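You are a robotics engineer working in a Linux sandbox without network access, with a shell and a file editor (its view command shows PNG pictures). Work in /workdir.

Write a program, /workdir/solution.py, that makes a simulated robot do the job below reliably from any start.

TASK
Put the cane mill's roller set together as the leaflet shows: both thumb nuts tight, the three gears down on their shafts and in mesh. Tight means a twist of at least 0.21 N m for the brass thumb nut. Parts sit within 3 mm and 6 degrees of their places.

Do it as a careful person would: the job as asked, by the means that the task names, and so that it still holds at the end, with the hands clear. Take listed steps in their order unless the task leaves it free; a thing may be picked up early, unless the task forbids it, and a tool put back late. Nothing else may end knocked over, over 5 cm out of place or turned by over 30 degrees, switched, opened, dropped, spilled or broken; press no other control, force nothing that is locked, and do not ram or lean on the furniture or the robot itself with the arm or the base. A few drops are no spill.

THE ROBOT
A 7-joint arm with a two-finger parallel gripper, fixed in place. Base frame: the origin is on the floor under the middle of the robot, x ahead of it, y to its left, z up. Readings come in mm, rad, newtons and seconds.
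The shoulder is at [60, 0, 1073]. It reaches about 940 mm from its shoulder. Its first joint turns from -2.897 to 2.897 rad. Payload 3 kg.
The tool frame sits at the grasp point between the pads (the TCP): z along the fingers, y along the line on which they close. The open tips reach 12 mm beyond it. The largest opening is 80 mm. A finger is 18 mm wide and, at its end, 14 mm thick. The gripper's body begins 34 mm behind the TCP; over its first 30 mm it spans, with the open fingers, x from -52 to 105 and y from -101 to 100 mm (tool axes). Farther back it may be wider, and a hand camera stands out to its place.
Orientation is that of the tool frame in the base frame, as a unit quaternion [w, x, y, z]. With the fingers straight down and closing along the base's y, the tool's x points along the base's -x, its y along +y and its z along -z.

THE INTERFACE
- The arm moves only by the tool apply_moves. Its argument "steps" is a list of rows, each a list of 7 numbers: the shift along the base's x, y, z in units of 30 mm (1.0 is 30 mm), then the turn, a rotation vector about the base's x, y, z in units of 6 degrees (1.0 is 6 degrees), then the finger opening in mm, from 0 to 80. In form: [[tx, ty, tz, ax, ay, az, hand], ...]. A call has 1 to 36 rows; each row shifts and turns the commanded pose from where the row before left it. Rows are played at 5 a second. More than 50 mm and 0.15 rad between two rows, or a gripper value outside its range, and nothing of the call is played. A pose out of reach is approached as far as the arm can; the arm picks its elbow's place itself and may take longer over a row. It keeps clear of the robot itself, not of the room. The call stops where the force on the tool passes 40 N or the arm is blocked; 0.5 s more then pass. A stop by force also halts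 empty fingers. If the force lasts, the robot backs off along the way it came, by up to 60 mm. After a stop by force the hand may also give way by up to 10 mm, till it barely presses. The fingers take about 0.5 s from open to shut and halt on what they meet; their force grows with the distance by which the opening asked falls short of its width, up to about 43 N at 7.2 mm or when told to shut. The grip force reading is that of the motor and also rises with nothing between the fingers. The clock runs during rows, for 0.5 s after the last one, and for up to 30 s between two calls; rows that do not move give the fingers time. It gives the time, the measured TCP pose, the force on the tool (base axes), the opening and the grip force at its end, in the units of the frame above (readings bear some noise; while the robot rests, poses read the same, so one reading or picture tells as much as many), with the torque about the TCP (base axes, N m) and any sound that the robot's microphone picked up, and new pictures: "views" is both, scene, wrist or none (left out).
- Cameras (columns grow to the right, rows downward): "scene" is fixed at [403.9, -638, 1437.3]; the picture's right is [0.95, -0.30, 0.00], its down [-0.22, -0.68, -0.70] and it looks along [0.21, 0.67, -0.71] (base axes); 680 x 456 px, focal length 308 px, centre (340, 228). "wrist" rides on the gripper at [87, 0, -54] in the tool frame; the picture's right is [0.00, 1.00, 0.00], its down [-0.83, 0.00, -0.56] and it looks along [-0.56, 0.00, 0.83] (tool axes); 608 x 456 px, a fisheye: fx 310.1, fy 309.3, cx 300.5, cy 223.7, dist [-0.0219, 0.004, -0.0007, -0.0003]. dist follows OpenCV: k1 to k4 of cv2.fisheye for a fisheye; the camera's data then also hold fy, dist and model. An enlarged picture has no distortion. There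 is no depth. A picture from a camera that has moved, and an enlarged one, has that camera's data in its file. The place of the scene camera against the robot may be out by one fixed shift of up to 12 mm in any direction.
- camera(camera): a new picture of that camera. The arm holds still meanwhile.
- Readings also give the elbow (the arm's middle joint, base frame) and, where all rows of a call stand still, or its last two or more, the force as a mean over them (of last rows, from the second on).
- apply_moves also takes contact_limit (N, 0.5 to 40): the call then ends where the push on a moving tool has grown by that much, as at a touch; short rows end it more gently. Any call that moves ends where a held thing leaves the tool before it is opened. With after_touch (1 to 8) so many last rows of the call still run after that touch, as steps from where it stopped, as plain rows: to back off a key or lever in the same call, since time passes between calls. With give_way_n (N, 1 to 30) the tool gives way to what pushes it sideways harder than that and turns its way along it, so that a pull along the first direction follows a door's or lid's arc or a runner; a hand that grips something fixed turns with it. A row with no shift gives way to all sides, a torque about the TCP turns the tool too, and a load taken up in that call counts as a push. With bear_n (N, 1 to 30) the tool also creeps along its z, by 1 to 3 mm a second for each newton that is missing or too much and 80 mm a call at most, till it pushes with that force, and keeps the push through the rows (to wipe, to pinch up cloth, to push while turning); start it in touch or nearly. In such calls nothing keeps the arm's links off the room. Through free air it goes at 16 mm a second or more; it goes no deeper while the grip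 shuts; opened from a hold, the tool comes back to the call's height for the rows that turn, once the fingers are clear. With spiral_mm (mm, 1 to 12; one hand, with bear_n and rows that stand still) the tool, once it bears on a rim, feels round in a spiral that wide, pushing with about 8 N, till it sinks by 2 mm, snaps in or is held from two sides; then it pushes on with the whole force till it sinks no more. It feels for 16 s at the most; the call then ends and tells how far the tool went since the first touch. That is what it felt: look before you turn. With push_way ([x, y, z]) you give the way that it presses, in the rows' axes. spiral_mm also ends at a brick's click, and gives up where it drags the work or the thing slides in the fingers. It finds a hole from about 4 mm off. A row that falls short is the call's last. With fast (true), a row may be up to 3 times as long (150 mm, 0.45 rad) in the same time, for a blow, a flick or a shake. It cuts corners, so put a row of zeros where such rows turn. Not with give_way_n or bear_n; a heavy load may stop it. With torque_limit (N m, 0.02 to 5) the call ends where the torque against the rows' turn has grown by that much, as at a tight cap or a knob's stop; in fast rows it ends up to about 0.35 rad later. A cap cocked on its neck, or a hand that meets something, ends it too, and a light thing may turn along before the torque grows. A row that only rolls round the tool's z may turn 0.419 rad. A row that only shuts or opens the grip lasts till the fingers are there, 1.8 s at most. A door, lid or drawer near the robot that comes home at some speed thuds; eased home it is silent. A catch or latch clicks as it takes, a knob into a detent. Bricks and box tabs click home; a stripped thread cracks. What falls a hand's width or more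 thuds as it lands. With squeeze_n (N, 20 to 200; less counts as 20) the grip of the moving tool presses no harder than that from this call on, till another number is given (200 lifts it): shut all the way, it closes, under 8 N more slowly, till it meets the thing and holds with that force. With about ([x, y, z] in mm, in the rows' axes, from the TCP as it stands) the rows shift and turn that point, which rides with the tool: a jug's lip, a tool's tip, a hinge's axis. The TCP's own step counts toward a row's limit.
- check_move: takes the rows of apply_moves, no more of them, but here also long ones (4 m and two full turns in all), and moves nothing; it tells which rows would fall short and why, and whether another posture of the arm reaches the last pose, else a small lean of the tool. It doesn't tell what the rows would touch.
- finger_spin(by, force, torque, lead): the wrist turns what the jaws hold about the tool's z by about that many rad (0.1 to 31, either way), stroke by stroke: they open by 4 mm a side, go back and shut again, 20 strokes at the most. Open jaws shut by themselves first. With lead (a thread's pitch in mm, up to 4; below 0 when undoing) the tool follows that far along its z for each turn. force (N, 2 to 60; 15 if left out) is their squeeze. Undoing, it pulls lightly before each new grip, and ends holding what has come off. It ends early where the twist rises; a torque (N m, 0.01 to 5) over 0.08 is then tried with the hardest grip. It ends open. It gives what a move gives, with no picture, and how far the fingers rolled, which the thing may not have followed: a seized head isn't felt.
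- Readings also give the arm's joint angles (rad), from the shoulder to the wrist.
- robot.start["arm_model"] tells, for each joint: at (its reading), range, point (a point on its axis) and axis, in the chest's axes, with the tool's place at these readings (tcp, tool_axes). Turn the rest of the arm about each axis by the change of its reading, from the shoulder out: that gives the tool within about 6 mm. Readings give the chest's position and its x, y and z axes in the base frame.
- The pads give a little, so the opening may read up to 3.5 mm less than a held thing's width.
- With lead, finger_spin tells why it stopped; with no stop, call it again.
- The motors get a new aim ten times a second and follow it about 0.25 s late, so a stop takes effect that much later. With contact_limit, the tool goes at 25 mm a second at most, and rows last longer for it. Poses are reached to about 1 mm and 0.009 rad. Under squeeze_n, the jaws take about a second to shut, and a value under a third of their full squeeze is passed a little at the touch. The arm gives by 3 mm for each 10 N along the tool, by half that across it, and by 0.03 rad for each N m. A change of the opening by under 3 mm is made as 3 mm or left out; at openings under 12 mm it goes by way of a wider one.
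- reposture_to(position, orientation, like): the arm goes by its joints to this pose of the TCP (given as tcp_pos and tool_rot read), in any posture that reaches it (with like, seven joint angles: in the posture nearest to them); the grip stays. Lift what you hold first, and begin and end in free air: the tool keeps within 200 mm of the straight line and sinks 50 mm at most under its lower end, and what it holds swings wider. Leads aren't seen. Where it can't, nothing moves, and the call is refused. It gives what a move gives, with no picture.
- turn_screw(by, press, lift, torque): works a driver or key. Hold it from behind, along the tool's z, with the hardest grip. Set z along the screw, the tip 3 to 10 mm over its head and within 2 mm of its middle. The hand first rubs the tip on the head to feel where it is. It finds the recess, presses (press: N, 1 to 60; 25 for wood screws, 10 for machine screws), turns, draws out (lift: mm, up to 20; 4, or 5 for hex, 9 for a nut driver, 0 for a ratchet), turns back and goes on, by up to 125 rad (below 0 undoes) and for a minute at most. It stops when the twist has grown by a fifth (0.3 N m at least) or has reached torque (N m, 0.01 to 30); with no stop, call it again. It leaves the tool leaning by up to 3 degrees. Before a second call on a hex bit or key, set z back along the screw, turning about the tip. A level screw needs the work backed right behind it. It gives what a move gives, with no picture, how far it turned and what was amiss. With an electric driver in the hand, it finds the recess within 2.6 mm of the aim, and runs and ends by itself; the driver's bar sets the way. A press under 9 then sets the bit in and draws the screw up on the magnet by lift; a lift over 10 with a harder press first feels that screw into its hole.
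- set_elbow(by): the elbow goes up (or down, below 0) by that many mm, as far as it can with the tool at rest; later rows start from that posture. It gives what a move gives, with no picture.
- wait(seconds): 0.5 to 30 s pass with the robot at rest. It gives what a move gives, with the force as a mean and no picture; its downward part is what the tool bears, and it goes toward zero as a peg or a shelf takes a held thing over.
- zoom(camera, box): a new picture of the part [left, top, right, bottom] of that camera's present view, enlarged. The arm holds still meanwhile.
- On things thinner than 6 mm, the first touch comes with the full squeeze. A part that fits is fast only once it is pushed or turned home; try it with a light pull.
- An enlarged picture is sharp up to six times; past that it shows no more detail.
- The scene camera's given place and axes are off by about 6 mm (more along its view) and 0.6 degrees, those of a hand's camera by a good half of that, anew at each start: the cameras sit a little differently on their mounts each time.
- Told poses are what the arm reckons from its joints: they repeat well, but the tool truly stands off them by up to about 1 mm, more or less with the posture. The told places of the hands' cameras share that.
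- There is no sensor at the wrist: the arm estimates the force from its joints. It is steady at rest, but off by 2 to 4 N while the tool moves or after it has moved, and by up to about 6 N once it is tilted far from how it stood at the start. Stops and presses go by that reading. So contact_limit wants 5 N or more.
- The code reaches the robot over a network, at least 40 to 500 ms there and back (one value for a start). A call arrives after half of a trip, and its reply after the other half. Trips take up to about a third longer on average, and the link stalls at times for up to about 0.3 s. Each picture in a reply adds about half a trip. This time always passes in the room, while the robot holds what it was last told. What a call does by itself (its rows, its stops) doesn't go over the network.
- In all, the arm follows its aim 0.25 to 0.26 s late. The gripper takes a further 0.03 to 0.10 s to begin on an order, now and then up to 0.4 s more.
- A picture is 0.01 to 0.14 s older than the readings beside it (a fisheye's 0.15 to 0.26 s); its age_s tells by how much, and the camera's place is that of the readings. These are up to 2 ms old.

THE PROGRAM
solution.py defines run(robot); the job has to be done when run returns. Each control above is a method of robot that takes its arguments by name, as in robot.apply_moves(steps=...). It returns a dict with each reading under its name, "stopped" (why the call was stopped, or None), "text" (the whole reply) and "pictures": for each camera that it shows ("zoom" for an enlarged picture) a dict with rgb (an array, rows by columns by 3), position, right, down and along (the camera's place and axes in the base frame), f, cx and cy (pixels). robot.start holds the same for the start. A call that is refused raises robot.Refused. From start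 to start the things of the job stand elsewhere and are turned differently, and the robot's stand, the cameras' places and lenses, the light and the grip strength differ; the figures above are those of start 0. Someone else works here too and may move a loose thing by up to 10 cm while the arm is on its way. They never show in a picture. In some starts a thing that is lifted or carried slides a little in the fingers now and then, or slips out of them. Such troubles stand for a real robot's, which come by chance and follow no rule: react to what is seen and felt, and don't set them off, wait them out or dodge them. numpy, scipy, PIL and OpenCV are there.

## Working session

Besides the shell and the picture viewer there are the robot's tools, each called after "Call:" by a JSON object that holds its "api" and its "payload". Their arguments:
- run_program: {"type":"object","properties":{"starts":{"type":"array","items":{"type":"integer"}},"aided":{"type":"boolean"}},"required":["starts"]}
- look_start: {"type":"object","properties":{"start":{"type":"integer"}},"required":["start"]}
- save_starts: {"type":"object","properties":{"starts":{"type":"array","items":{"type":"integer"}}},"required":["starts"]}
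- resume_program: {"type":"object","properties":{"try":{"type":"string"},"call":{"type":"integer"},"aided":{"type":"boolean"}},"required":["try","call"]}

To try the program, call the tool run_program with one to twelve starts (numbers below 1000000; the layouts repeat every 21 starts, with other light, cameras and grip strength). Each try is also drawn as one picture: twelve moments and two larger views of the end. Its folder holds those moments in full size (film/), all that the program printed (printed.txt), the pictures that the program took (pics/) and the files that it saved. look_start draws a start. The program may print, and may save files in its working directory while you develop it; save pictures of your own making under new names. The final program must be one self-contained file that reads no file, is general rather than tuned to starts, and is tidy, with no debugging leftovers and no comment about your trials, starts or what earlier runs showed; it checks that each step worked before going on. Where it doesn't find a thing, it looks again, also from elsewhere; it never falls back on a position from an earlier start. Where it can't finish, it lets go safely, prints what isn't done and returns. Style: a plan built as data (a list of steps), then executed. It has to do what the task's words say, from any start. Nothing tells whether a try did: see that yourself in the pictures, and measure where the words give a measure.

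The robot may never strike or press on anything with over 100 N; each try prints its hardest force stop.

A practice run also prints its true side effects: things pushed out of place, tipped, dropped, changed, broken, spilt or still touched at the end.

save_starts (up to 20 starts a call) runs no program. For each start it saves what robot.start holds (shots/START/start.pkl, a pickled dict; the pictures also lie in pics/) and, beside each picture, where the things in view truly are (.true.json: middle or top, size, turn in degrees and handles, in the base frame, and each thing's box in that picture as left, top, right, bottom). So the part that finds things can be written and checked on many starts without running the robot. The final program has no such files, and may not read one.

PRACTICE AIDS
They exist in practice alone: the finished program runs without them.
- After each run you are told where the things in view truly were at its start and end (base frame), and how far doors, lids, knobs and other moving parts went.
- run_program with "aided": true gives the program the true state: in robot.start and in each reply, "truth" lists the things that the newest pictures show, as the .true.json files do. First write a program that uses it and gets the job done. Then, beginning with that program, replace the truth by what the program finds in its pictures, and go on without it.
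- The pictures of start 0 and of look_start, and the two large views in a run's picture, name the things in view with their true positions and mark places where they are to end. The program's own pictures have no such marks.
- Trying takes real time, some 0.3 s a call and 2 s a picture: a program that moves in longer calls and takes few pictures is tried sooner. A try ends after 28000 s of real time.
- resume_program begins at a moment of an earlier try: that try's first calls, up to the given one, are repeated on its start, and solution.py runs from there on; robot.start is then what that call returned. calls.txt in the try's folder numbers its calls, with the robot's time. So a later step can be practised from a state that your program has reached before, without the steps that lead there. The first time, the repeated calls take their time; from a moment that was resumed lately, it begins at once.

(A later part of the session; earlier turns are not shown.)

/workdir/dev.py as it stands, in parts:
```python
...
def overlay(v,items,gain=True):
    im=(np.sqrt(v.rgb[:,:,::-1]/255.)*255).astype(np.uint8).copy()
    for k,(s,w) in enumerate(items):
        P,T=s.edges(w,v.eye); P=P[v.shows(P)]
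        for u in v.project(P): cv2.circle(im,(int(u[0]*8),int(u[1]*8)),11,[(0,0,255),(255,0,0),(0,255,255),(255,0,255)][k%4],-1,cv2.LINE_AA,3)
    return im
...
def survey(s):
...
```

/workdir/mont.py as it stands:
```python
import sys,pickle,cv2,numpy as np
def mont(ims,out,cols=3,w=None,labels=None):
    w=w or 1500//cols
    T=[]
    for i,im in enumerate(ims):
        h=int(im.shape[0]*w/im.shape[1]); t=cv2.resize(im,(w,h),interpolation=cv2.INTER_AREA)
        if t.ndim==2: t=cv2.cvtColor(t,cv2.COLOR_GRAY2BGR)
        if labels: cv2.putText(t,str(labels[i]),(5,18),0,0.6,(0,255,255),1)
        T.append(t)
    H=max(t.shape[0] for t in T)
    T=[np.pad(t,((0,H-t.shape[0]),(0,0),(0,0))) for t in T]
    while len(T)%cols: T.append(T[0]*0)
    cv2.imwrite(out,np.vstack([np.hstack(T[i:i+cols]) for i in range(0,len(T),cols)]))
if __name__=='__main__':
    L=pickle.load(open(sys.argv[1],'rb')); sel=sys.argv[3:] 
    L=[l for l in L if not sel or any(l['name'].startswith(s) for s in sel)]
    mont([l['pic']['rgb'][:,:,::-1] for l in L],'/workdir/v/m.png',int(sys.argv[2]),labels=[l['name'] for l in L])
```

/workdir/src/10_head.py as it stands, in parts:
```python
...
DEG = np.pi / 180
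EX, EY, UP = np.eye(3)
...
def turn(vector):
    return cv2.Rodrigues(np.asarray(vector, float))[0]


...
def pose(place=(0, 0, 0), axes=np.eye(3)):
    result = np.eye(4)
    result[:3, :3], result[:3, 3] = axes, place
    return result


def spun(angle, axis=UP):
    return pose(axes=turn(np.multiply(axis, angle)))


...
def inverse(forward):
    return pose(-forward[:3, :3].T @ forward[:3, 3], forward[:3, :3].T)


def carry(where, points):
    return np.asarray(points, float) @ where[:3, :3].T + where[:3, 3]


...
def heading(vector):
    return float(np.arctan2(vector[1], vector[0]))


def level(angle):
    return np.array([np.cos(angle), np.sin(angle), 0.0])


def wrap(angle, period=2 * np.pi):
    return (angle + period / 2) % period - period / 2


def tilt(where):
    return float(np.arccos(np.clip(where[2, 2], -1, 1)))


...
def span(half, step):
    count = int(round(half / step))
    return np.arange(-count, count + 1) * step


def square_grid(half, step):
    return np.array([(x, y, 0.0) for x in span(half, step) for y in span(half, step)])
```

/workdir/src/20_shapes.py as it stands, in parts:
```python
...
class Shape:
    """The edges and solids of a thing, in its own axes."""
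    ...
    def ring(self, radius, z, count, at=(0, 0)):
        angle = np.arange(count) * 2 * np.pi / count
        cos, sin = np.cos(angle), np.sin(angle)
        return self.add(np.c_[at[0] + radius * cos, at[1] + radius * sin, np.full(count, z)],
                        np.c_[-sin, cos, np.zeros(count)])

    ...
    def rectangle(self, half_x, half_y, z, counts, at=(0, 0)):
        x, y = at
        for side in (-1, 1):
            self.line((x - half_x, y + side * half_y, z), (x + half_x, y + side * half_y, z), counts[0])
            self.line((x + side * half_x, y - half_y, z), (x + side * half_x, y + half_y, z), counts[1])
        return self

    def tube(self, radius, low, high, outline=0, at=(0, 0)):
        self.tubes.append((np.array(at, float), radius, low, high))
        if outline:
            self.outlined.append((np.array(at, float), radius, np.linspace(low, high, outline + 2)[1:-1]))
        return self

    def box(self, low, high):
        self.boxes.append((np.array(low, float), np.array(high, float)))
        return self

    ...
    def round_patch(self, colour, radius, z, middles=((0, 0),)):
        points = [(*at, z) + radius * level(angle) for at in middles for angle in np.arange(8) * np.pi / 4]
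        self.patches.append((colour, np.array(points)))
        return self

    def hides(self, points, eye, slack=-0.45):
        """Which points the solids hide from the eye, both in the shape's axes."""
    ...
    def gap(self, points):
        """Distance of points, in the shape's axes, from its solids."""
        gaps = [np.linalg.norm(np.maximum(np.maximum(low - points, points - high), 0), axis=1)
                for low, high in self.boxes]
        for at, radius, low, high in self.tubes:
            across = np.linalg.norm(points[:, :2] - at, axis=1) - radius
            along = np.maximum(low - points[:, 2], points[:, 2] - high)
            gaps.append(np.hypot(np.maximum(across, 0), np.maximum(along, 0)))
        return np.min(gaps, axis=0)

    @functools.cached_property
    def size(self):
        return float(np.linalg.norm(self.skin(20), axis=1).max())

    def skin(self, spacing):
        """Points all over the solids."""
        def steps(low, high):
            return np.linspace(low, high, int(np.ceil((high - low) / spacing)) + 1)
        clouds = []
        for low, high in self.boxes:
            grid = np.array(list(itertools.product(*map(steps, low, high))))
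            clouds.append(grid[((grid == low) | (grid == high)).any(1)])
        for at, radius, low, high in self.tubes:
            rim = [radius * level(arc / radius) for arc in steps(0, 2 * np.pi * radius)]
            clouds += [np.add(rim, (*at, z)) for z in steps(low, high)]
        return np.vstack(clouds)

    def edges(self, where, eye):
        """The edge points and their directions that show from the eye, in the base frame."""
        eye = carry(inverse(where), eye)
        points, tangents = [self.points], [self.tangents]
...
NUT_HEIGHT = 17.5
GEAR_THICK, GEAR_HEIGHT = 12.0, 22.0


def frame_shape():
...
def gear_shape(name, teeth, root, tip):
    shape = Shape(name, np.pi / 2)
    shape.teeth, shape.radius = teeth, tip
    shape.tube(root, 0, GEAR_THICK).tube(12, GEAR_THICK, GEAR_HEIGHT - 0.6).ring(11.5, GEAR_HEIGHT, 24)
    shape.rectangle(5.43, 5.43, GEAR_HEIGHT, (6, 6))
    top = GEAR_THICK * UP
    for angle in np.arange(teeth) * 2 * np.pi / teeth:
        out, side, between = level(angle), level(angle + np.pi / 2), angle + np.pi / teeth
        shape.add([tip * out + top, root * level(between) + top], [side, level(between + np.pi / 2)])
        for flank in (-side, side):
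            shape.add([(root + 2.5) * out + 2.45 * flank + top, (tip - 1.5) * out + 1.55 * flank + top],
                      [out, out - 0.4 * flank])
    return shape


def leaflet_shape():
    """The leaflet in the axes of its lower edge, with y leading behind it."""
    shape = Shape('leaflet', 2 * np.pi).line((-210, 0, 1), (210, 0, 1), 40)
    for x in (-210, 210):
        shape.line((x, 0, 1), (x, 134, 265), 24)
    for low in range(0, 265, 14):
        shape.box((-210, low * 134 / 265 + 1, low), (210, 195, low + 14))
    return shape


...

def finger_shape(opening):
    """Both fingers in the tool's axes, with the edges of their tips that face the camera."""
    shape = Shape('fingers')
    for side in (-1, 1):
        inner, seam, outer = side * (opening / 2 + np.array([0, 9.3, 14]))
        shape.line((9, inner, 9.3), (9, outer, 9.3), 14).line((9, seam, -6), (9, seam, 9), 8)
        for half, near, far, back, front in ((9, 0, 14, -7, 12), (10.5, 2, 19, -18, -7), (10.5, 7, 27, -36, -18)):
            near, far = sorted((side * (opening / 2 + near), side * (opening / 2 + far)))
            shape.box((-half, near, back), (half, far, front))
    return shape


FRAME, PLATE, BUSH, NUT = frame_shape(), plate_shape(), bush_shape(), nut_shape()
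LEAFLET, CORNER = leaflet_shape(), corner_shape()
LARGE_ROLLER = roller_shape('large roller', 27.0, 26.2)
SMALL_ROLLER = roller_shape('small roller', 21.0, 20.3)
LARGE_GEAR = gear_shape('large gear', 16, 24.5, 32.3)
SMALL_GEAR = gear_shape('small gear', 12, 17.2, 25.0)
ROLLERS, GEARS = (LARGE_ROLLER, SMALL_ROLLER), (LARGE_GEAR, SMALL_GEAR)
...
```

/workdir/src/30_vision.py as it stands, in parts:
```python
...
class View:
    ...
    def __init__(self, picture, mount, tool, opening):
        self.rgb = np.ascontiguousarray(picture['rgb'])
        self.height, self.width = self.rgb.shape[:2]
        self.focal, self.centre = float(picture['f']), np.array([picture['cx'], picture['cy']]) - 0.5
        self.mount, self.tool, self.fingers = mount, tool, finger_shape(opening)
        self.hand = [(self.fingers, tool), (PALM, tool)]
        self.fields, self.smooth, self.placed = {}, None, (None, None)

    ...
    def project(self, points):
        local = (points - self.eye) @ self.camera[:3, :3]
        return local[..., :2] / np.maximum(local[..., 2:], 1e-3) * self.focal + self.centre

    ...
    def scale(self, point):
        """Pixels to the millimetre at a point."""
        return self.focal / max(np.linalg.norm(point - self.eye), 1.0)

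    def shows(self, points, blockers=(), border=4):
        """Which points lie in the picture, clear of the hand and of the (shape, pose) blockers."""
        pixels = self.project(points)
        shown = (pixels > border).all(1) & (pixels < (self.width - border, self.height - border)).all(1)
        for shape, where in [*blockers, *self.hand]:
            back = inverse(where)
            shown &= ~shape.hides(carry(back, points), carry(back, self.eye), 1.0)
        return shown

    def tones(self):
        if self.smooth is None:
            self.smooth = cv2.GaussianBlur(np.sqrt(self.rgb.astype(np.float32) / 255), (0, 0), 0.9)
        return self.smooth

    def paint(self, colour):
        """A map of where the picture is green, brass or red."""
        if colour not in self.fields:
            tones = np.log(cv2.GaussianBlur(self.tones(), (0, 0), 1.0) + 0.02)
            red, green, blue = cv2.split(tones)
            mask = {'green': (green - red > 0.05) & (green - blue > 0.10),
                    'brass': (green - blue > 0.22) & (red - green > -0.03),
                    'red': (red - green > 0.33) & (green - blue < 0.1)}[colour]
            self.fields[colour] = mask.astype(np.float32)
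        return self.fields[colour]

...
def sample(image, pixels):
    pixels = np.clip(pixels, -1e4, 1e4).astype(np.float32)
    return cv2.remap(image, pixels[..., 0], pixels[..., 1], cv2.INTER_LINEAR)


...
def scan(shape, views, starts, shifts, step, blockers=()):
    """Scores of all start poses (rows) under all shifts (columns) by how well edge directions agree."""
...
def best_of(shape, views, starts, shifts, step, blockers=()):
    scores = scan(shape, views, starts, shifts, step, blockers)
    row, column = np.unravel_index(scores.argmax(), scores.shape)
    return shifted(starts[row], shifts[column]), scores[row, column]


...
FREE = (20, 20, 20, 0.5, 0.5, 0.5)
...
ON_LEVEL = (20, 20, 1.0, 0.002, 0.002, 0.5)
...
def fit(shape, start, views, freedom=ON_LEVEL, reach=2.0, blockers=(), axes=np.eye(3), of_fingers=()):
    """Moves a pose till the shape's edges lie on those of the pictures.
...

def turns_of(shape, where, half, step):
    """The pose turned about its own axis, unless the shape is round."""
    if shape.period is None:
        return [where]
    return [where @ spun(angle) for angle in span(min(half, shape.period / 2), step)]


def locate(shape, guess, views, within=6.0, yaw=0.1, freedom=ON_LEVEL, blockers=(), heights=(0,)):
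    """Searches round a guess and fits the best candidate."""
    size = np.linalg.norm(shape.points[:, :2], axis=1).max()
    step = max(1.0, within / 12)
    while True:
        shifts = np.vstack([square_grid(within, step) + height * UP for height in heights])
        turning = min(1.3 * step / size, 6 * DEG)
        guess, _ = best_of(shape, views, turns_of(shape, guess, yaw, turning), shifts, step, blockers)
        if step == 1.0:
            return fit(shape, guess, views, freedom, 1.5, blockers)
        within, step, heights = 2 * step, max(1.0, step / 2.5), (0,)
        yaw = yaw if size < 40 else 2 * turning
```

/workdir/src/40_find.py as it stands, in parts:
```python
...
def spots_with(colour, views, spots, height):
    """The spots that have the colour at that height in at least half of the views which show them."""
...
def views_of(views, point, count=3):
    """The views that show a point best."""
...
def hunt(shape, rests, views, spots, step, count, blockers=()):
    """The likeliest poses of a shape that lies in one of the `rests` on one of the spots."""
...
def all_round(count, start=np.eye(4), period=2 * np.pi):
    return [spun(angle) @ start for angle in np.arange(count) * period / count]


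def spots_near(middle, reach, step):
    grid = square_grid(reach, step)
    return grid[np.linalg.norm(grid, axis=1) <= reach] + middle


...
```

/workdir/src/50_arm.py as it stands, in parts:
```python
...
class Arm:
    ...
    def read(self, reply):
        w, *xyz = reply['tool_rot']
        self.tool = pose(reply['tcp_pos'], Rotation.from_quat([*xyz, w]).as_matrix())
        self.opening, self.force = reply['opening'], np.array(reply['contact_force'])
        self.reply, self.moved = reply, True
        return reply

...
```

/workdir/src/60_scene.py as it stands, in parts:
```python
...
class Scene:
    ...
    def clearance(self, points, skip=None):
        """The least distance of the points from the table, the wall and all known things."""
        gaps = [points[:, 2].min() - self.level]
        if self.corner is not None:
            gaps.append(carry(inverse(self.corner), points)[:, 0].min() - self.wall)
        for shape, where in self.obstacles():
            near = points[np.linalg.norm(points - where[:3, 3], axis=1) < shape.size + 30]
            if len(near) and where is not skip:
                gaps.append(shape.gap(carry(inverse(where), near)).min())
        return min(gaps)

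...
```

View /workdir/v/m.png

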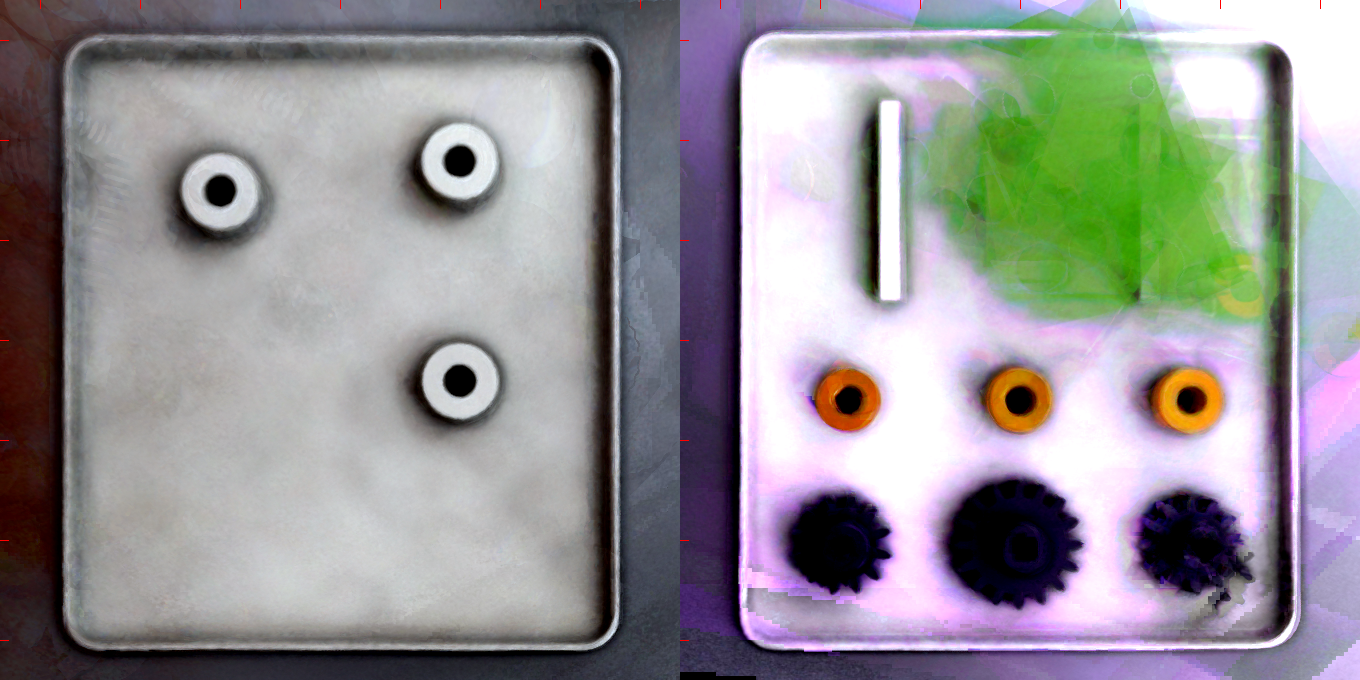

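```bash
cd /workdir; python3 - <<'E'
def sub(f,a,b):
    s=open(f).read(); assert s.count(a)==1,(f,a,s.count(a)); open(f,'w').write(s.replace(a,b))
sub('src/20_shapes.py','''def leaflet_shape():''','''def tray_shape(name, rings=(), rails=()):
    shape = Shape(name, 2 * np.pi).box((-140, -155, 0), (140, 155, TRAY_FLOOR))
    for side in (-1, 1):
        shape.line((-125, side * 154.5, 15), (125, side * 154.5, 15), 28)
        shape.line((side * 139.5, -140, 15), (side * 139.5, 140, 15), 30)
        shape.box((-139, side * 152 - 2.5, 0), (139, side * 152 + 2.5, TRAY_RIM - 1))
        shape.box((side * 137 - 2.5, -154, 0), (side * 137 + 2.5, 154, TRAY_RIM - 1))
    for at in rings:
        shape.tube(19.5, TRAY_FLOOR, 17, at=at).ring(19.3, 17, 20, at).ring(8, 17, 10, at)
    for x in rails:
        shape.box((x - 5, 20, TRAY_FLOOR), (x + 5, 120, TRAY_RIM)).rectangle(5, 50, TRAY_RIM, (2, 20), (x, 70))
    return shape


def leaflet_shape():''')
sub('src/20_shapes.py','''GEAR_THICK, GEAR_HEIGHT = 12.0, 22.0
''','''GEAR_THICK, GEAR_HEIGHT = 12.0, 22.0
TRAY_FLOOR, TRAY_RIM = 4.0, 16.0
''')
sub('src/20_shapes.py','''LARGE_ROLLER = roller''','''TRAYS = (tray_shape('roller tray', rings=((-60, 75), (60, 90), (60, -20))), tray_shape('gear tray', rails=(-65, 65)))
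LARGE_ROLLER = roller''')
E
cat > c6.py <<'E'
from dev import *
import time
for s in range(20):
    S=survey(s); views=S['inner']+S['outer']; F=S['frame']; t0=time.time()
    b=heading(F[:3,3]-S['shoulder']); spots=spots_near(F[:3,3],560,8); d=np.linalg.norm(spots-F[:3,3],axis=1); r=np.linalg.norm((spots-S['shoulder'])[:,:2],axis=1); spots=spots[(d>190)&(r>450)&(r<900)]
    line=''
    G=hunt(TRAYS[1],all_round(48,period=np.pi),views,spots,8,8)
    res=[]
    for g,sc in G:
        for sh in TRAYS:
            for tn in (0,np.pi):
                m=locate(sh,g@spun(tn),views_of(views,g[:3,3]),10,.07,blockers=[(FRAME,F)]); res.append((m.share,sc,sh.name,m.pose))
    res.sort(key=lambda x:-x[0])
    for t in S['truth']:
        if 'tray' in t['name']:
            ok=lambda x: np.linalg.norm(x[3][:2,3]-t['centre'][:2])<4 and abs(wrap(heading(x[3][:3,0])-t['yaw']*DEG))<.03
            R=[x for x in res if x[2]==t['name']]
            line+='  %s true %s false %s'%(t['name'][:4],[('%.2f %.2f'%x[:2]) for x in R if ok(x)][:1],[('%.2f %.2f'%x[:2]) for x in R if not ok(x)][:1])
    print(s,line,'%.1f'%(time.time()-t0))
E
python3 c6.py
```

```text
0   gear true ['0.40 0.48'] false ['0.43 0.29']  roll true ['0.76 0.29'] false ['0.41 0.29'] 7.1
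1   roll true ['0.71 0.31'] false ['0.39 0.31']  gear true ['0.57 0.38'] false ['0.37 0.27'] 7.0
2   gear true ['0.58 0.30'] false ['0.40 0.35']  roll true ['0.73 0.35'] false ['0.38 0.30'] 7.6
3   gear true ['0.59 0.30'] false ['0.47 0.37']  roll true ['0.87 0.37'] false ['0.45 0.37'] 7.4
4   gear true ['0.62 0.41'] false ['0.47 0.37']  roll true ['0.76 0.37'] false ['0.44 0.37'] 7.8
5   gear true [] false ['0.47 0.42']  roll true ['0.62 0.32'] false ['0.46 0.42'] 7.3
6   gear true ['0.51 0.44'] false ['0.44 0.30']  roll true ['0.87 0.34'] false ['0.51 0.44'] 5.9
7   gear true ['0.35 0.38'] false ['0.52 0.33']  roll true ['0.93 0.33'] false ['0.50 0.33'] 6.8
8   gear true ['0.61 0.38'] false ['0.49 0.41']  roll true ['0.81 0.41'] false ['0.49 0.41'] 6.6
9   gear true ['0.51 0.45'] false ['0.39 0.34']  roll true ['0.69 0.34'] false ['0.40 0.34'] 6.3
10   gear true ['0.63 0.44'] false ['0.49 0.44']  roll true ['0.71 0.36'] false ['0.44 0.44'] 6.6
11   roll true ['0.82 0.36'] false ['0.43 0.36']  gear true ['0.64 0.40'] false ['0.52 0.31'] 6.5
12   gear true ['0.64 0.30'] false ['0.45 0.27']  roll true ['0.82 0.27'] false ['0.40 0.27'] 6.8
13   roll true ['0.72 0.40'] false ['0.43 0.42']  gear true ['0.64 0.42'] false ['0.43 0.40'] 7.1
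14   gear true ['0.66 0.40'] false ['0.44 0.30']  roll true ['0.79 0.30'] false ['0.41 0.30'] 6.5
15   gear true ['0.69 0.37'] false ['0.46 0.37']  roll true ['0.83 0.35'] false ['0.46 0.37'] 7.7
16   gear true [] false ['0.58 0.41']  roll true ['0.76 0.38'] false ['0.42 0.41'] 7.4
17   roll true [] false ['0.44 0.43']  gear true ['0.66 0.43'] false ['0.48 0.31'] 6.8
18   gear true ['0.67 0.32'] false ['0.43 0.34']  roll true ['0.82 0.34'] false ['0.46 0.34'] 6.2
19   gear true ['0.58 0.38'] false ['0.43 0.38']  roll true ['0.84 0.31'] false ['0.44 0.31'] 6.7
```

```bash
cd /workdir; cat > c7.py <<'E'
from dev import *
import time
NAME={'bearing plate':'bearing plate','bush':'brass bush','thumb nut':'brass thumb nut','large roller':'large mill roller','small roller':'small mill roller','large gear':'large gear','small gear':'small gear'}
MID={PLATE:(0,-2,15),BUSH:(0,0,7),NUT:(0,0,8.75),LARGE_ROLLER:(0,0,59.5),SMALL_ROLLER:(0,0,59.5),LARGE_GEAR:(0,0,11),SMALL_GEAR:(0,0,11)}
def err(S,sh,w):
    return min(np.linalg.norm(carry(w,MID[sh])-t['centre']) for t in S['truth'] if t['name']==NAME[sh.name])
if __name__=='__main__':
  for s in range(20):
    S=survey(s); views=S['inner']+S['outer']; F=S['frame']; t0=time.time(); line=''
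    def area(step):
        spots=spots_near(F[:3,3],680,step); r=np.linalg.norm((spots-S['shoulder'])[:,:2],axis=1); return spots[(r>330)&(r<980)]
    blk=[(FRAME,F)]
    for sh,n,step,rests,col in [(PLATE,1,6,all_round(72,pose((0,0,16))),('green',22)),(NUT,2,2,[pose((0,0,3))],('brass',12)),(BUSH,3,2,[pose((0,0,3))],('brass',12)),
          (LARGE_GEAR,1,2.5,all_round(4,pose((0,0,4)),np.pi/8),None),(SMALL_GEAR,2,2.5,all_round(4,pose((0,0,4)),np.pi/6),None),(LARGE_ROLLER,1,3.5,[pose((0,0,2))],None),(SMALL_ROLLER,2,3.5,[pose((0,0,2))],None)]:
        t1=time.time(); spots=area(step)
        if col: spots=spots_with(col[0],views,spots,col[1])
        R=[]
        for g,sc in hunt(sh,rests,views,spots,step,n+4,blk):
            m=locate(sh,g,views_of(views,g[:3,3]),2*step,np.pi/4 if sh is not PLATE else .1,(20,20,5,.05,.05,.5) if sh is PLATE else (20,20,3,.002,.002,.5),blk); R.append((err(S,sh,m.pose),m.share,sc))
        line+=' | %s %s /%s'%(sh.name[0]+sh.name.split()[-1][0],' '.join('%d:%d'%(r[1]*100,r[2]*100) for r in R if r[0]<4),' '.join('%d:%d'%(r[1]*100,r[2]*100) for r in sorted([r for r in R if r[0]>=4],key=lambda r:-r[1])[:1]))
    print(s,line,'%.0f'%(time.time()-t0))
E
python3 c7.py
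```

```text
0  | bp 71:52 /40:28 | tn 62:67 66:66 /44:63 | bb 76:73 78:73 70:70 /46:52 | lg 71:33 /61:27 | sg 66:33 58:30 /46:37 | lr 60:39 /30:22 | sr 73:49 /27:21 22
1  | bp 59:63 /26:35 | tn 77:68 54:66 /48:59 | bb 76:77 85:72 75:72 /48:54 | lg 57:34 /70:33 | sg 67:31 68:27 /68:36 | lr  /39:27 | sr 66:41 /63:50 21
2  | bp 77:55 /43:33 | tn 55:65 70:65 /55:55 | bb 80:71 73:69 78:69 /49:52 | lg 82:36 /83:19 | sg 61:45 78:30 /83:26 | lr 54:36 /53:31 | sr 82:45 60:39 /52:28 20
3  | bp 81:62 /38:30 | tn 76:68 64:61 /57:59 | bb 87:78 84:76 85:69 /51:49 | lg 75:26 /18:17 | sg 75:32 76:29 /17:20 | lr  /31:23 | sr 70:34 /38:22 20
4  | bp 77:59 /43:23 | tn 78:68 60:61 /52:58 | bb 78:77 83:76 72:71 /51:50 | lg 80:37 /35:33 | sg 74:33 75:27 /49:19 | lr 62:48 /27:28 | sr 60:38 /29:18 19
5  | bp  /73:63 | tn 56:53 /60:65 | bb 72:73 /73:74 | lg  /60:29 | sg 53:34 56:26 /45:29 | lr 69:38 /36:25 | sr 69:44 /64:36 21
6  | bp 75:58 /28:17 | tn 81:69 65:61 /60:62 | bb 81:71 75:71 77:69 /53:49 | lg 74:29 /78:22 | sg 76:27 60:25 /21:20 | lr 73:37 /34:21 | sr 79:41 66:33 /38:23 21
7  | bp 62:44 /41:33 | tn 76:62 60:61 /47:60 | bb 69:71 69:71 71:68 /62:52 | lg 58:26 /24:36 | sg 64:28 55:27 /27:40 | lr 62:46 /35:23 | sr 75:48 69:46 /32:28 22
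8  | bp 73:49 /52:33 | tn 83:68 72:66 /45:60 | bb 75:74 79:72 74:71 /53:54 | lg 78:28 /100:22 | sg 68:29 69:28 /100:24 | lr 67:33 /37:25 | sr 83:42 68:36 /25:21 21
9  | bp 69:63 /54:33 | tn 62:68 55:60 /62:63 | bb 69:70 65:68 66:65 /59:58 | lg 61:26 /81:18 | sg 63:24 53:18 /76:34 | lr 54:30 /37:26 | sr 62:31 /30:20 21
10  | bp 85:49 /44:36 | tn 79:72 70:62 /57:59 | bb 80:76 73:71 73:71 /52:55 | lg 71:31 /80:24 | sg 65:26 54:21 /75:36 | lr 68:37 /42:22 | sr 68:45 65:32 /34:25 20
11  | bp 83:54 /49:31 | tn 72:69 41:41 /58:61 | bb 77:74 81:74 77:73 /40:53 | lg 73:31 /80:24 | sg 70:34 65:27 /90:31 | lr 68:48 /47:23 | sr 76:39 72:32 /46:25 20
12  | bp 75:61 /41:31 | tn 61:67 77:62 /47:60 | bb 69:74 85:71 74:70 /48:50 | lg 73:26 /90:25 | sg 71:24 65:24 /78:33 | lr 72:45 /35:19 | sr 81:45 80:41 /26:26 20
13  | bp 71:52 /48:27 | tn 72:67 67:61 /56:62 | bb 68:74 77:71 76:69 /41:50 | lg 67:28 /66:27 | sg 53:29 64:26 /60:33 | lr 66:40 /33:22 | sr 73:43 /26:19 20
14  | bp 40:15 /46:30 | tn 75:69 67:64 /58:55 | bb 76:72 65:70 78:67 /42:55 | lg 70:22 /95:32 | sg 65:28 59:20 /95:35 | lr  /39:26 | sr 71:41 75:35 /26:23 21
15  | bp 92:44 /38:35 | tn 73:67 73:64 /58:58 | bb 88:74 86:73 82:69 /58:51 | lg 82:36 /76:26 | sg 78:35 73:26 /77:28 | lr  /31:19 | sr  /27:20 22
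16  | bp 87:55 /50:30 | tn 78:66 77:65 /57:59 | bb 84:73 83:73 87:71 /55:54 | lg 79:29 /38:20 | sg 73:31 69:24 /45:23 | lr  /35:18 | sr 70:44 72:37 /25:22 20
17  | bp 68:49 /46:27 | tn 60:65 70:62 /48:57 | bb 65:74 76:70 68:68 /46:51 | lg 52:25 /52:31 | sg 48:34 45:25 /52:36 | lr 65:47 /39:22 | sr 81:46 /28:30 21
18  | bp 79:57 /33:30 | tn 78:68 70:46 /55:62 | bb 84:74 90:71 78:67 /51:53 | lg 76:25 /77:29 | sg 67:24 67:23 /73:32 | lr 66:42 /38:28 | sr 73:46 79:36 /37:24 21
19  | bp 85:57 /42:30 | tn 65:60 66:59 /47:65 | bb 81:76 84:76 79:70 /48:48 | lg 72:33 /100:30 | sg 63:34 69:30 /100:32 | lr 71:46 /35:19 | sr 78:42 69:41 /27:28 21
```

```bash
cd /workdir; cat > c8.py <<'E'
from c7 import *
for s in range(0,20,2):
    S=survey(s); out=[]
    for t in S['truth']:
        if t['name']=='large gear':
            for v in views_of(S['inner']+S['outer'],np.array(t['centre']),4):
                P=np.array([t['centre']+19*level(a)+UP for a in np.arange(12)*30*DEG]); g=v.tones().mean(2)
                Q=np.array([t['centre']+44*level(a)-11*UP for a in np.arange(12)*30*DEG])
                a=sample(g,v.project(P)[None])[0]; b=sample(g,v.project(Q)[None])[0]
                out.append('%.2f/%.2f/%.2f'%(np.percentile(a,80),np.median(b),np.percentile(g,85)))
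    print(s,*out)
E
python3 c8.py
```

```text
0 0.45/0.72/0.80 0.47/0.73/0.83 0.63/0.77/0.75 0.60/0.77/0.76
2 0.63/0.81/0.80 0.62/0.82/0.81
4 0.54/0.77/0.77 0.61/0.80/0.79
6 0.47/0.79/0.77 0.50/0.78/0.80
8 0.46/0.72/0.64 0.48/0.70/0.65
10 0.48/0.76/0.75 0.50/0.73/0.75
12 0.52/0.72/0.74 0.52/0.73/0.75 0.54/0.74/0.73
14 0.56/0.79/0.83 0.50/0.78/0.79 0.60/0.80/0.80
16 0.49/0.74/0.68 0.53/0.74/0.70
18 0.46/0.74/0.68 0.50/0.75/0.72
```

```bash
cd /workdir; python3 - <<'E'
def sub(f,a,b):
    s=open(f).read(); assert s.count(a)==1,(f,a,s.count(a)); open(f,'w').write(s.replace(a,b))
sub('src/20_shapes.py','''    @functools.cached_property
    def size(self):
        return float(np.linalg.norm(self.skin(20), axis=1).max())
''','''    @functools.cached_property
    def cloud(self):
        return self.skin(8)

    @functools.cached_property
    def middle(self):
        return (self.cloud.min(0) + self.cloud.max(0)) / 2

    @functools.cached_property
    def size(self):
        """How far the solids reach from the middle."""
        return float(np.linalg.norm(self.cloud - self.middle, axis=1).max())
''')
sub('src/20_shapes.py','''    shape.tube(root, 0, GEAR_THICK).tube(12,''','''    shape.round_patch('dark', root - 2, GEAR_THICK)
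    shape.tube(root, 0, GEAR_THICK).tube(12,''')
sub('src/30_vision.py','''green, brass or red."""''','''green, brass, red or dark."""''')
sub('src/30_vision.py','''(green - blue < 0.1)}[colour]''','''(green - blue < 0.1),
                    'dark': green < np.percentile(green[::8, ::8], 85) - 0.12}[colour]''')
s=open('src/30_vision.py').read()
s=s[:s.index('def turns_of')]+'''def turns_of(shape, where, half, step):
    """The pose turned about its own axis, unless the shape is round."""
    if shape.period is None:
        return [where]
    return [where @ spun(angle) for angle in span(min(half, shape.period / 2), step)]


def rocks_of(shape, where, half, step):
    """The pose tipped to all sides about the shape's middle."""
    return [where @ pose(shape.middle) @ pose(axes=turn(way)) @ pose(-shape.middle) for way in square_grid(half, step)]


def locate(shape, guess, views, within=6.0, yaw=0.1, freedom=ON_LEVEL, blockers=(), heights=(0,), rock=0.0):
    """Searches round a guess and fits the best candidate."""
    size = np.linalg.norm(shape.points[:, :2], axis=1).max()
    step = max(1.0, within / 12, 25 * rock)
    while True:
        shifts = np.vstack([square_grid(within, step) + height * UP for height in heights])
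        turning = min(1.3 * step / size, 6 * DEG)
        if rock:
            guess, _ = best_of(shape, views, rocks_of(shape, guess, rock, rock / 2), shifts, step, blockers)
        guess, _ = best_of(shape, views, turns_of(shape, guess, yaw, turning), shifts, step, blockers)
        if step == 1.0:
            return fit(shape, guess, views, freedom, 1.5, blockers)
        heights = span(2 * step, step) if rock else (0,)
        within, step, rock = 2 * step, max(1.0, step / 2.5), rock / 2.5
        yaw = yaw if size < 40 else 2 * turning
'''
open('src/30_vision.py','w').write(s)
sub('src/60_scene.py',"near = points[np.linalg.norm(points - where[:3, 3], axis=1) < shape.size + 30]","near = points[np.linalg.norm(points - carry(where, shape.middle), axis=1) < shape.size + 30]")
open('src/40_find.py','a').write('''

Rest = namedtuple('Rest', 'poses step colour freedom rock')
UPRIGHT = (20, 20, 3, 0.002, 0.002, 0.5)


def rests_of(shape):
    """The ways in which a part may rest on the table or in a tray."""
    if shape is PLATE:
        poses = all_round(72, pose((0, 0, TRAY_RIM))) + all_round(72, pose((0, 0, 2)))
        return [Rest(poses, 6, 'green', (20, 20, 8, 0.08, 0.08, 0.5), 6 * DEG)]
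    if shape in GEARS:
        return [Rest(all_round(4, pose((0, 0, 3)), 2 * np.pi / shape.teeth), 2.5, 'dark', UPRIGHT, 0)]
    if shape in ROLLERS:
        lying = [pose((0, 0, shape.radius + lift)) @ spun(lean * DEG, EY) @ pose(-shape.middle)
                 for lean, lift in ((90, 2), (90, 15), (105, 5), (78, 10))]
        return [Rest([pose((0, 0, 2))], 3.5, None, UPRIGHT, 0),
                Rest([turned for where in lying for turned in all_round(30, where)], 6, None, FREE, 10 * DEG)]
    return [Rest([pose((0, 0, 3))], 2, 'brass', UPRIGHT, 0)]


def sightings(shape, rest, views, spots, count, blockers):
    """The fitted poses of a shape's likeliest places, each with its merit."""
    if rest.colour:
        spots = spots_with(rest.colour, views, spots, rest.poses[0][2, 3] + shape.middle[2])
    found = []
    for guess, _ in hunt(shape, rest.poses, views, spots, rest.step, count, blockers):
        seen = views_of(views, carry(guess, shape.middle))
        match = locate(shape, guess, seen, 2 * rest.step, 0.1 if shape is PLATE else np.pi, rest.freedom, blockers,
                       rock=rest.rock)
        if match.count > 0.4 * len(shape.points):
            agreement = scan(shape, seen, [match.pose], np.zeros((1, 3)), 1, blockers)[0, 0]
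            found.append(((match.share + agreement) / 2, shape, match.pose))
    return found
''')
E
cat > c9.py <<'E'
from c7 import *
class A: pass
for s in map(int,sys.argv[1:]):
    S=survey(s); views=S['inner']+S['outer']; F=S['frame']; t0=time.time(); line=''
    known=[(FRAME,F)]+([(LEAFLET,S['leaflet'])] if S['leaflet'] is not None else [])
    def area(step):
        spots=spots_near(F[:3,3],680,step); r=np.linalg.norm((spots-S['shoulder'])[:,:2],axis=1); spots=spots[(r>330)&(r<980)]
        spots=spots[(carry(inverse(S['corner']),spots)[:,:2]>0).all(1)]
        for sh,w in known: spots=spots[sh.gap(carry(inverse(w),spots+8*UP))>8]
        return spots
    for sh,n in [(PLATE,1),(NUT,2),(BUSH,3),(LARGE_GEAR,1),(SMALL_GEAR,2),(LARGE_ROLLER,1),(SMALL_ROLLER,2)]:
        R=[]
        for rest in rests_of(sh):
            R+=[(err(S,sh,w),m,w) for m,_,w in sightings(sh,rest,views,area(rest.step),n+3,known)]
        R.sort(key=lambda r:-r[1])
        line+=' | %s %s /%s'%(sh.name[0]+sh.name.split()[-1][0],' '.join('%d'%(r[1]*100)+('L' if tilt(r[2])>.5 else '') for r in R if r[0]<4),' '.join('%d(%d)'%(r[1]*100,r[0]) for r in [r for r in R if r[0]>=4][:1]))
        if sh not in (NUT,LARGE_GEAR,LARGE_ROLLER): known+=[(sh,r[2]) for r in R if r[0]<4][:n]
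    print(s,line,'%.0f'%(time.time()-t0),flush=True)
E
export OMP_NUM_THREADS=1 OPENBLAS_NUM_THREADS=1; python3 c9.py 0 1 3 4 9 13 > o1.txt & python3 c9.py 14 15 16 17 11 19 > o2.txt; wait; cat o1.txt o2.txt
```

```text
0  | bp 73 /31(28) | tn 67 64 /52(721) | bb 75 75 71 /48(602) | lg 60 /17(319) | sg 55 50 /24(87) | lr 55 /28(473) | sr 64 61L /36(1039) 75
1  | bp 81 /30(29) | tn 73 59 /55(615) | bb 80 77 74 /50(626) | lg 51 /18(119) | sg 57 55 /27(86) | lr 42L /34(94) | sr 59 50 /40(92) 76
3  | bp 81 /29(37) | tn 69 62 /58(410) | bb 82 82 78 /52(412) | lg 63 /19(92) | sg 63 63 /36(83) | lr 51L /31(460) | sr 62L 61 /40(254) 84
4  | bp 79 /26(36) | tn 72 61 /55(601) | bb 80 77 72 /50(608) | lg 66 /16(30) | sg 62 60 /36(87) | lr 58 /45(566) | sr 64L 56 /48(25) 80
9  | bp 73 /27(37) | tn 65 58 /63(426) | bb 72 67 66 /58(634) | lg 51 /22(429) | sg 56 44 /26(314) | lr 48 /34(464) | sr 56 /30(608) 79
13  | bp 72 /28(38) | tn 69 65 /59(530) | bb 74 74 71 /45(686) | lg 58 /15(448) | sg 49 48 /28(87) | lr 58 /28(317) | sr 65 48L /35(871) 81
14  | bp  /31(23) | tn 71 71 /60(648) | bb 76 75 69 /48(705) | lg 59 /17(178) | sg 55 48 /18(138) | lr 46L /35(770) | sr 66 62 /33(838) 75
15  | bp 85 /31(36) | tn 69 68 /57(713) | bb 82 81 76 /55(653) | lg 71 /19(705) | sg 65 63 /36(83) | lr  /36(373) | sr 61L 57L /33(716) 81
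16  | bp 83 /32(28) | tn 70 70 /59(548) | bb 80 79 78 /54(547) | lg 64 /16(254) | sg 62 56 /30(88) | lr 52L /37(407) | sr 61 61 /45(245) 82
17  | bp 68 /26(38) | tn 66 62 /54(745) | bb 74 70 68 /48(557) | lg 46 /19(885) | sg 43 42 /25(87) | lr 58 /36(466) | sr 71 51L /38(30) 63
11  | bp 82 /28(37) | tn 69 41 /59(612) | bb 78 76 75 /45(612) | lg 64 /17(406) | sg 57 56 /32(87) | lr 62 /32(407) | sr 67 64 /31(704) 86
19  | bp 82 /28(37) | tn 62 60 /56(691) | bb 80 79 75 /48(704) | lg 62 /15(265) | sg 59 53 /58(154) | lr 65 /37(276) | sr 72 64 /38(162) 76
```

```bash
cd /workdir; python3 - <<'E'
def sub(f,a,b):
    s=open(f).read(); assert s.count(a)==1,(f,a,s.count(a)); open(f,'w').write(s.replace(a,b))
sub('src/30_vision.py','''        for shape, where in [*blockers, *self.hand]:
            back = inverse(where)
            shown &= ~shape.hides(carry(back, points), carry(back, self.eye), 1.0)
        return shown
''','''        low, high = pixels.min(0, initial=1e9), pixels.max(0, initial=-1e9)
        for shape, where in [*blockers, *self.hand]:
            near, far = self.extent(shape, where)
            if (low < far).all() and (high > near).all():
                back = inverse(where)
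                shown &= ~shape.hides(carry(back, points), carry(back, self.eye), 1.0)
        return shown

    def extent(self, shape, where):
        """The corners of the part of the picture that a thing covers."""
        key = shape, where.tobytes()
        if key not in self.extents:
            pixels = self.project(carry(where, shape.cloud))
            self.extents[key] = pixels.min(0) - 25, pixels.max(0) + 25
        return self.extents[key]
''')
sub('src/30_vision.py','self.fields, self.smooth, self.placed = {}, None, (None, None)','self.fields, self.extents, self.smooth, self.placed = {}, {}, None, (None, None)')
sub('src/20_shapes.py','def finger_shape(','@functools.cache\ndef finger_shape(')
sub('src/30_vision.py','finger_shape(opening)','finger_shape(round(opening, 1))')
E
export OMP_NUM_THREADS=1 OPENBLAS_NUM_THREADS=1; python3 -m cProfile -s tottime c9.py 15 | head -24 | cut -c1-150
cat > c10.py <<'E'
from c7 import *
ims=[]
for s,name in ((14,'bearing plate'),(15,'large mill roller'),(9,'small mill roller'),(11,'brass thumb nut'),(1,'large mill roller')):
    S=survey(s)
    t=sorted([t for t in S['truth'] if t['name']==name],key=lambda t:(-t['tilt'],t['centre'][2]))[0]; c=np.array(t['centre'],float)
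    for v in (views_of(S['inner']+S['outer'],c)*2)[:3]:
        u=v.project(c); h=int((150 if 'plate' in name else 90)*v.scale(c)); im=cv2.getRectSubPix(overlay(v,[]),(2*h,2*h),tuple(map(float,u))); ims.append(im)
ims=[ims[3*(i%5)+i//5] for i in range(15)]
mont(ims,'v/m.png',5,280)
E
python3 c10.py
```

```text
15  | bp 85 /31(36) | tn 69 68 /57(713) | bb 82 81 76 /55(653) | lg 71 /19(705) | sg 65 63 /36(83) | lr  /36(373) | sr 61L 57L /33(716) 54
         27056278 function calls (27040035 primitive calls) in 55.007 seconds

   Ordered by: internal time

   ncalls  tottime  percall  cumtime  percall filename:lineno(function)
    92442    9.204    0.000   15.532    0.000 lib:156(hides)
  2148769    9.086    0.000    9.086    0.000 {method 'reduce' of 'numpy.ufunc' objects}
    45968    8.190    0.000    8.190    0.000 {remap}
      821    2.435    0.003   48.727    0.059 lib:495(scan)
   176832    2.021    0.000    2.021    0.000 lib:399(<genexpr>)
    41488    1.974    0.000   15.850    0.000 lib:210(edges)
   193231    1.733    0.000    2.431    0.000 _index_tricks_impl.py:344(__getitem__)
   139464    1.555    0.000    1.977    0.000 lib:391(project)
   386305    1.481    0.000    2.613    0.000 _shape_base_impl.py:1211(tile)
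    53698    1.223    0.000   15.302    0.000 lib:407(shows)
    44208    1.167    0.000    3.895    0.000 lib:395(spread)
  1397906    0.985    0.000    0.985    0.000 {built-in method numpy.array}
   281968    0.793    0.000    1.732    0.000 _linalg.py:2623(norm)
   186455    0.744    0.000    0.793    0.000 lib:59(carry)
   548518    0.698    0.000    0.698    0.000 lib:381(camera)
      244    0.554    0.002    0.554    0.002 {GaussianBlur}
   193642    0.398    0.000    0.491    0.000 lib:71(level)
   132624    0.377    0.000    0.564    0.000 lib:398(<genexpr>)
```

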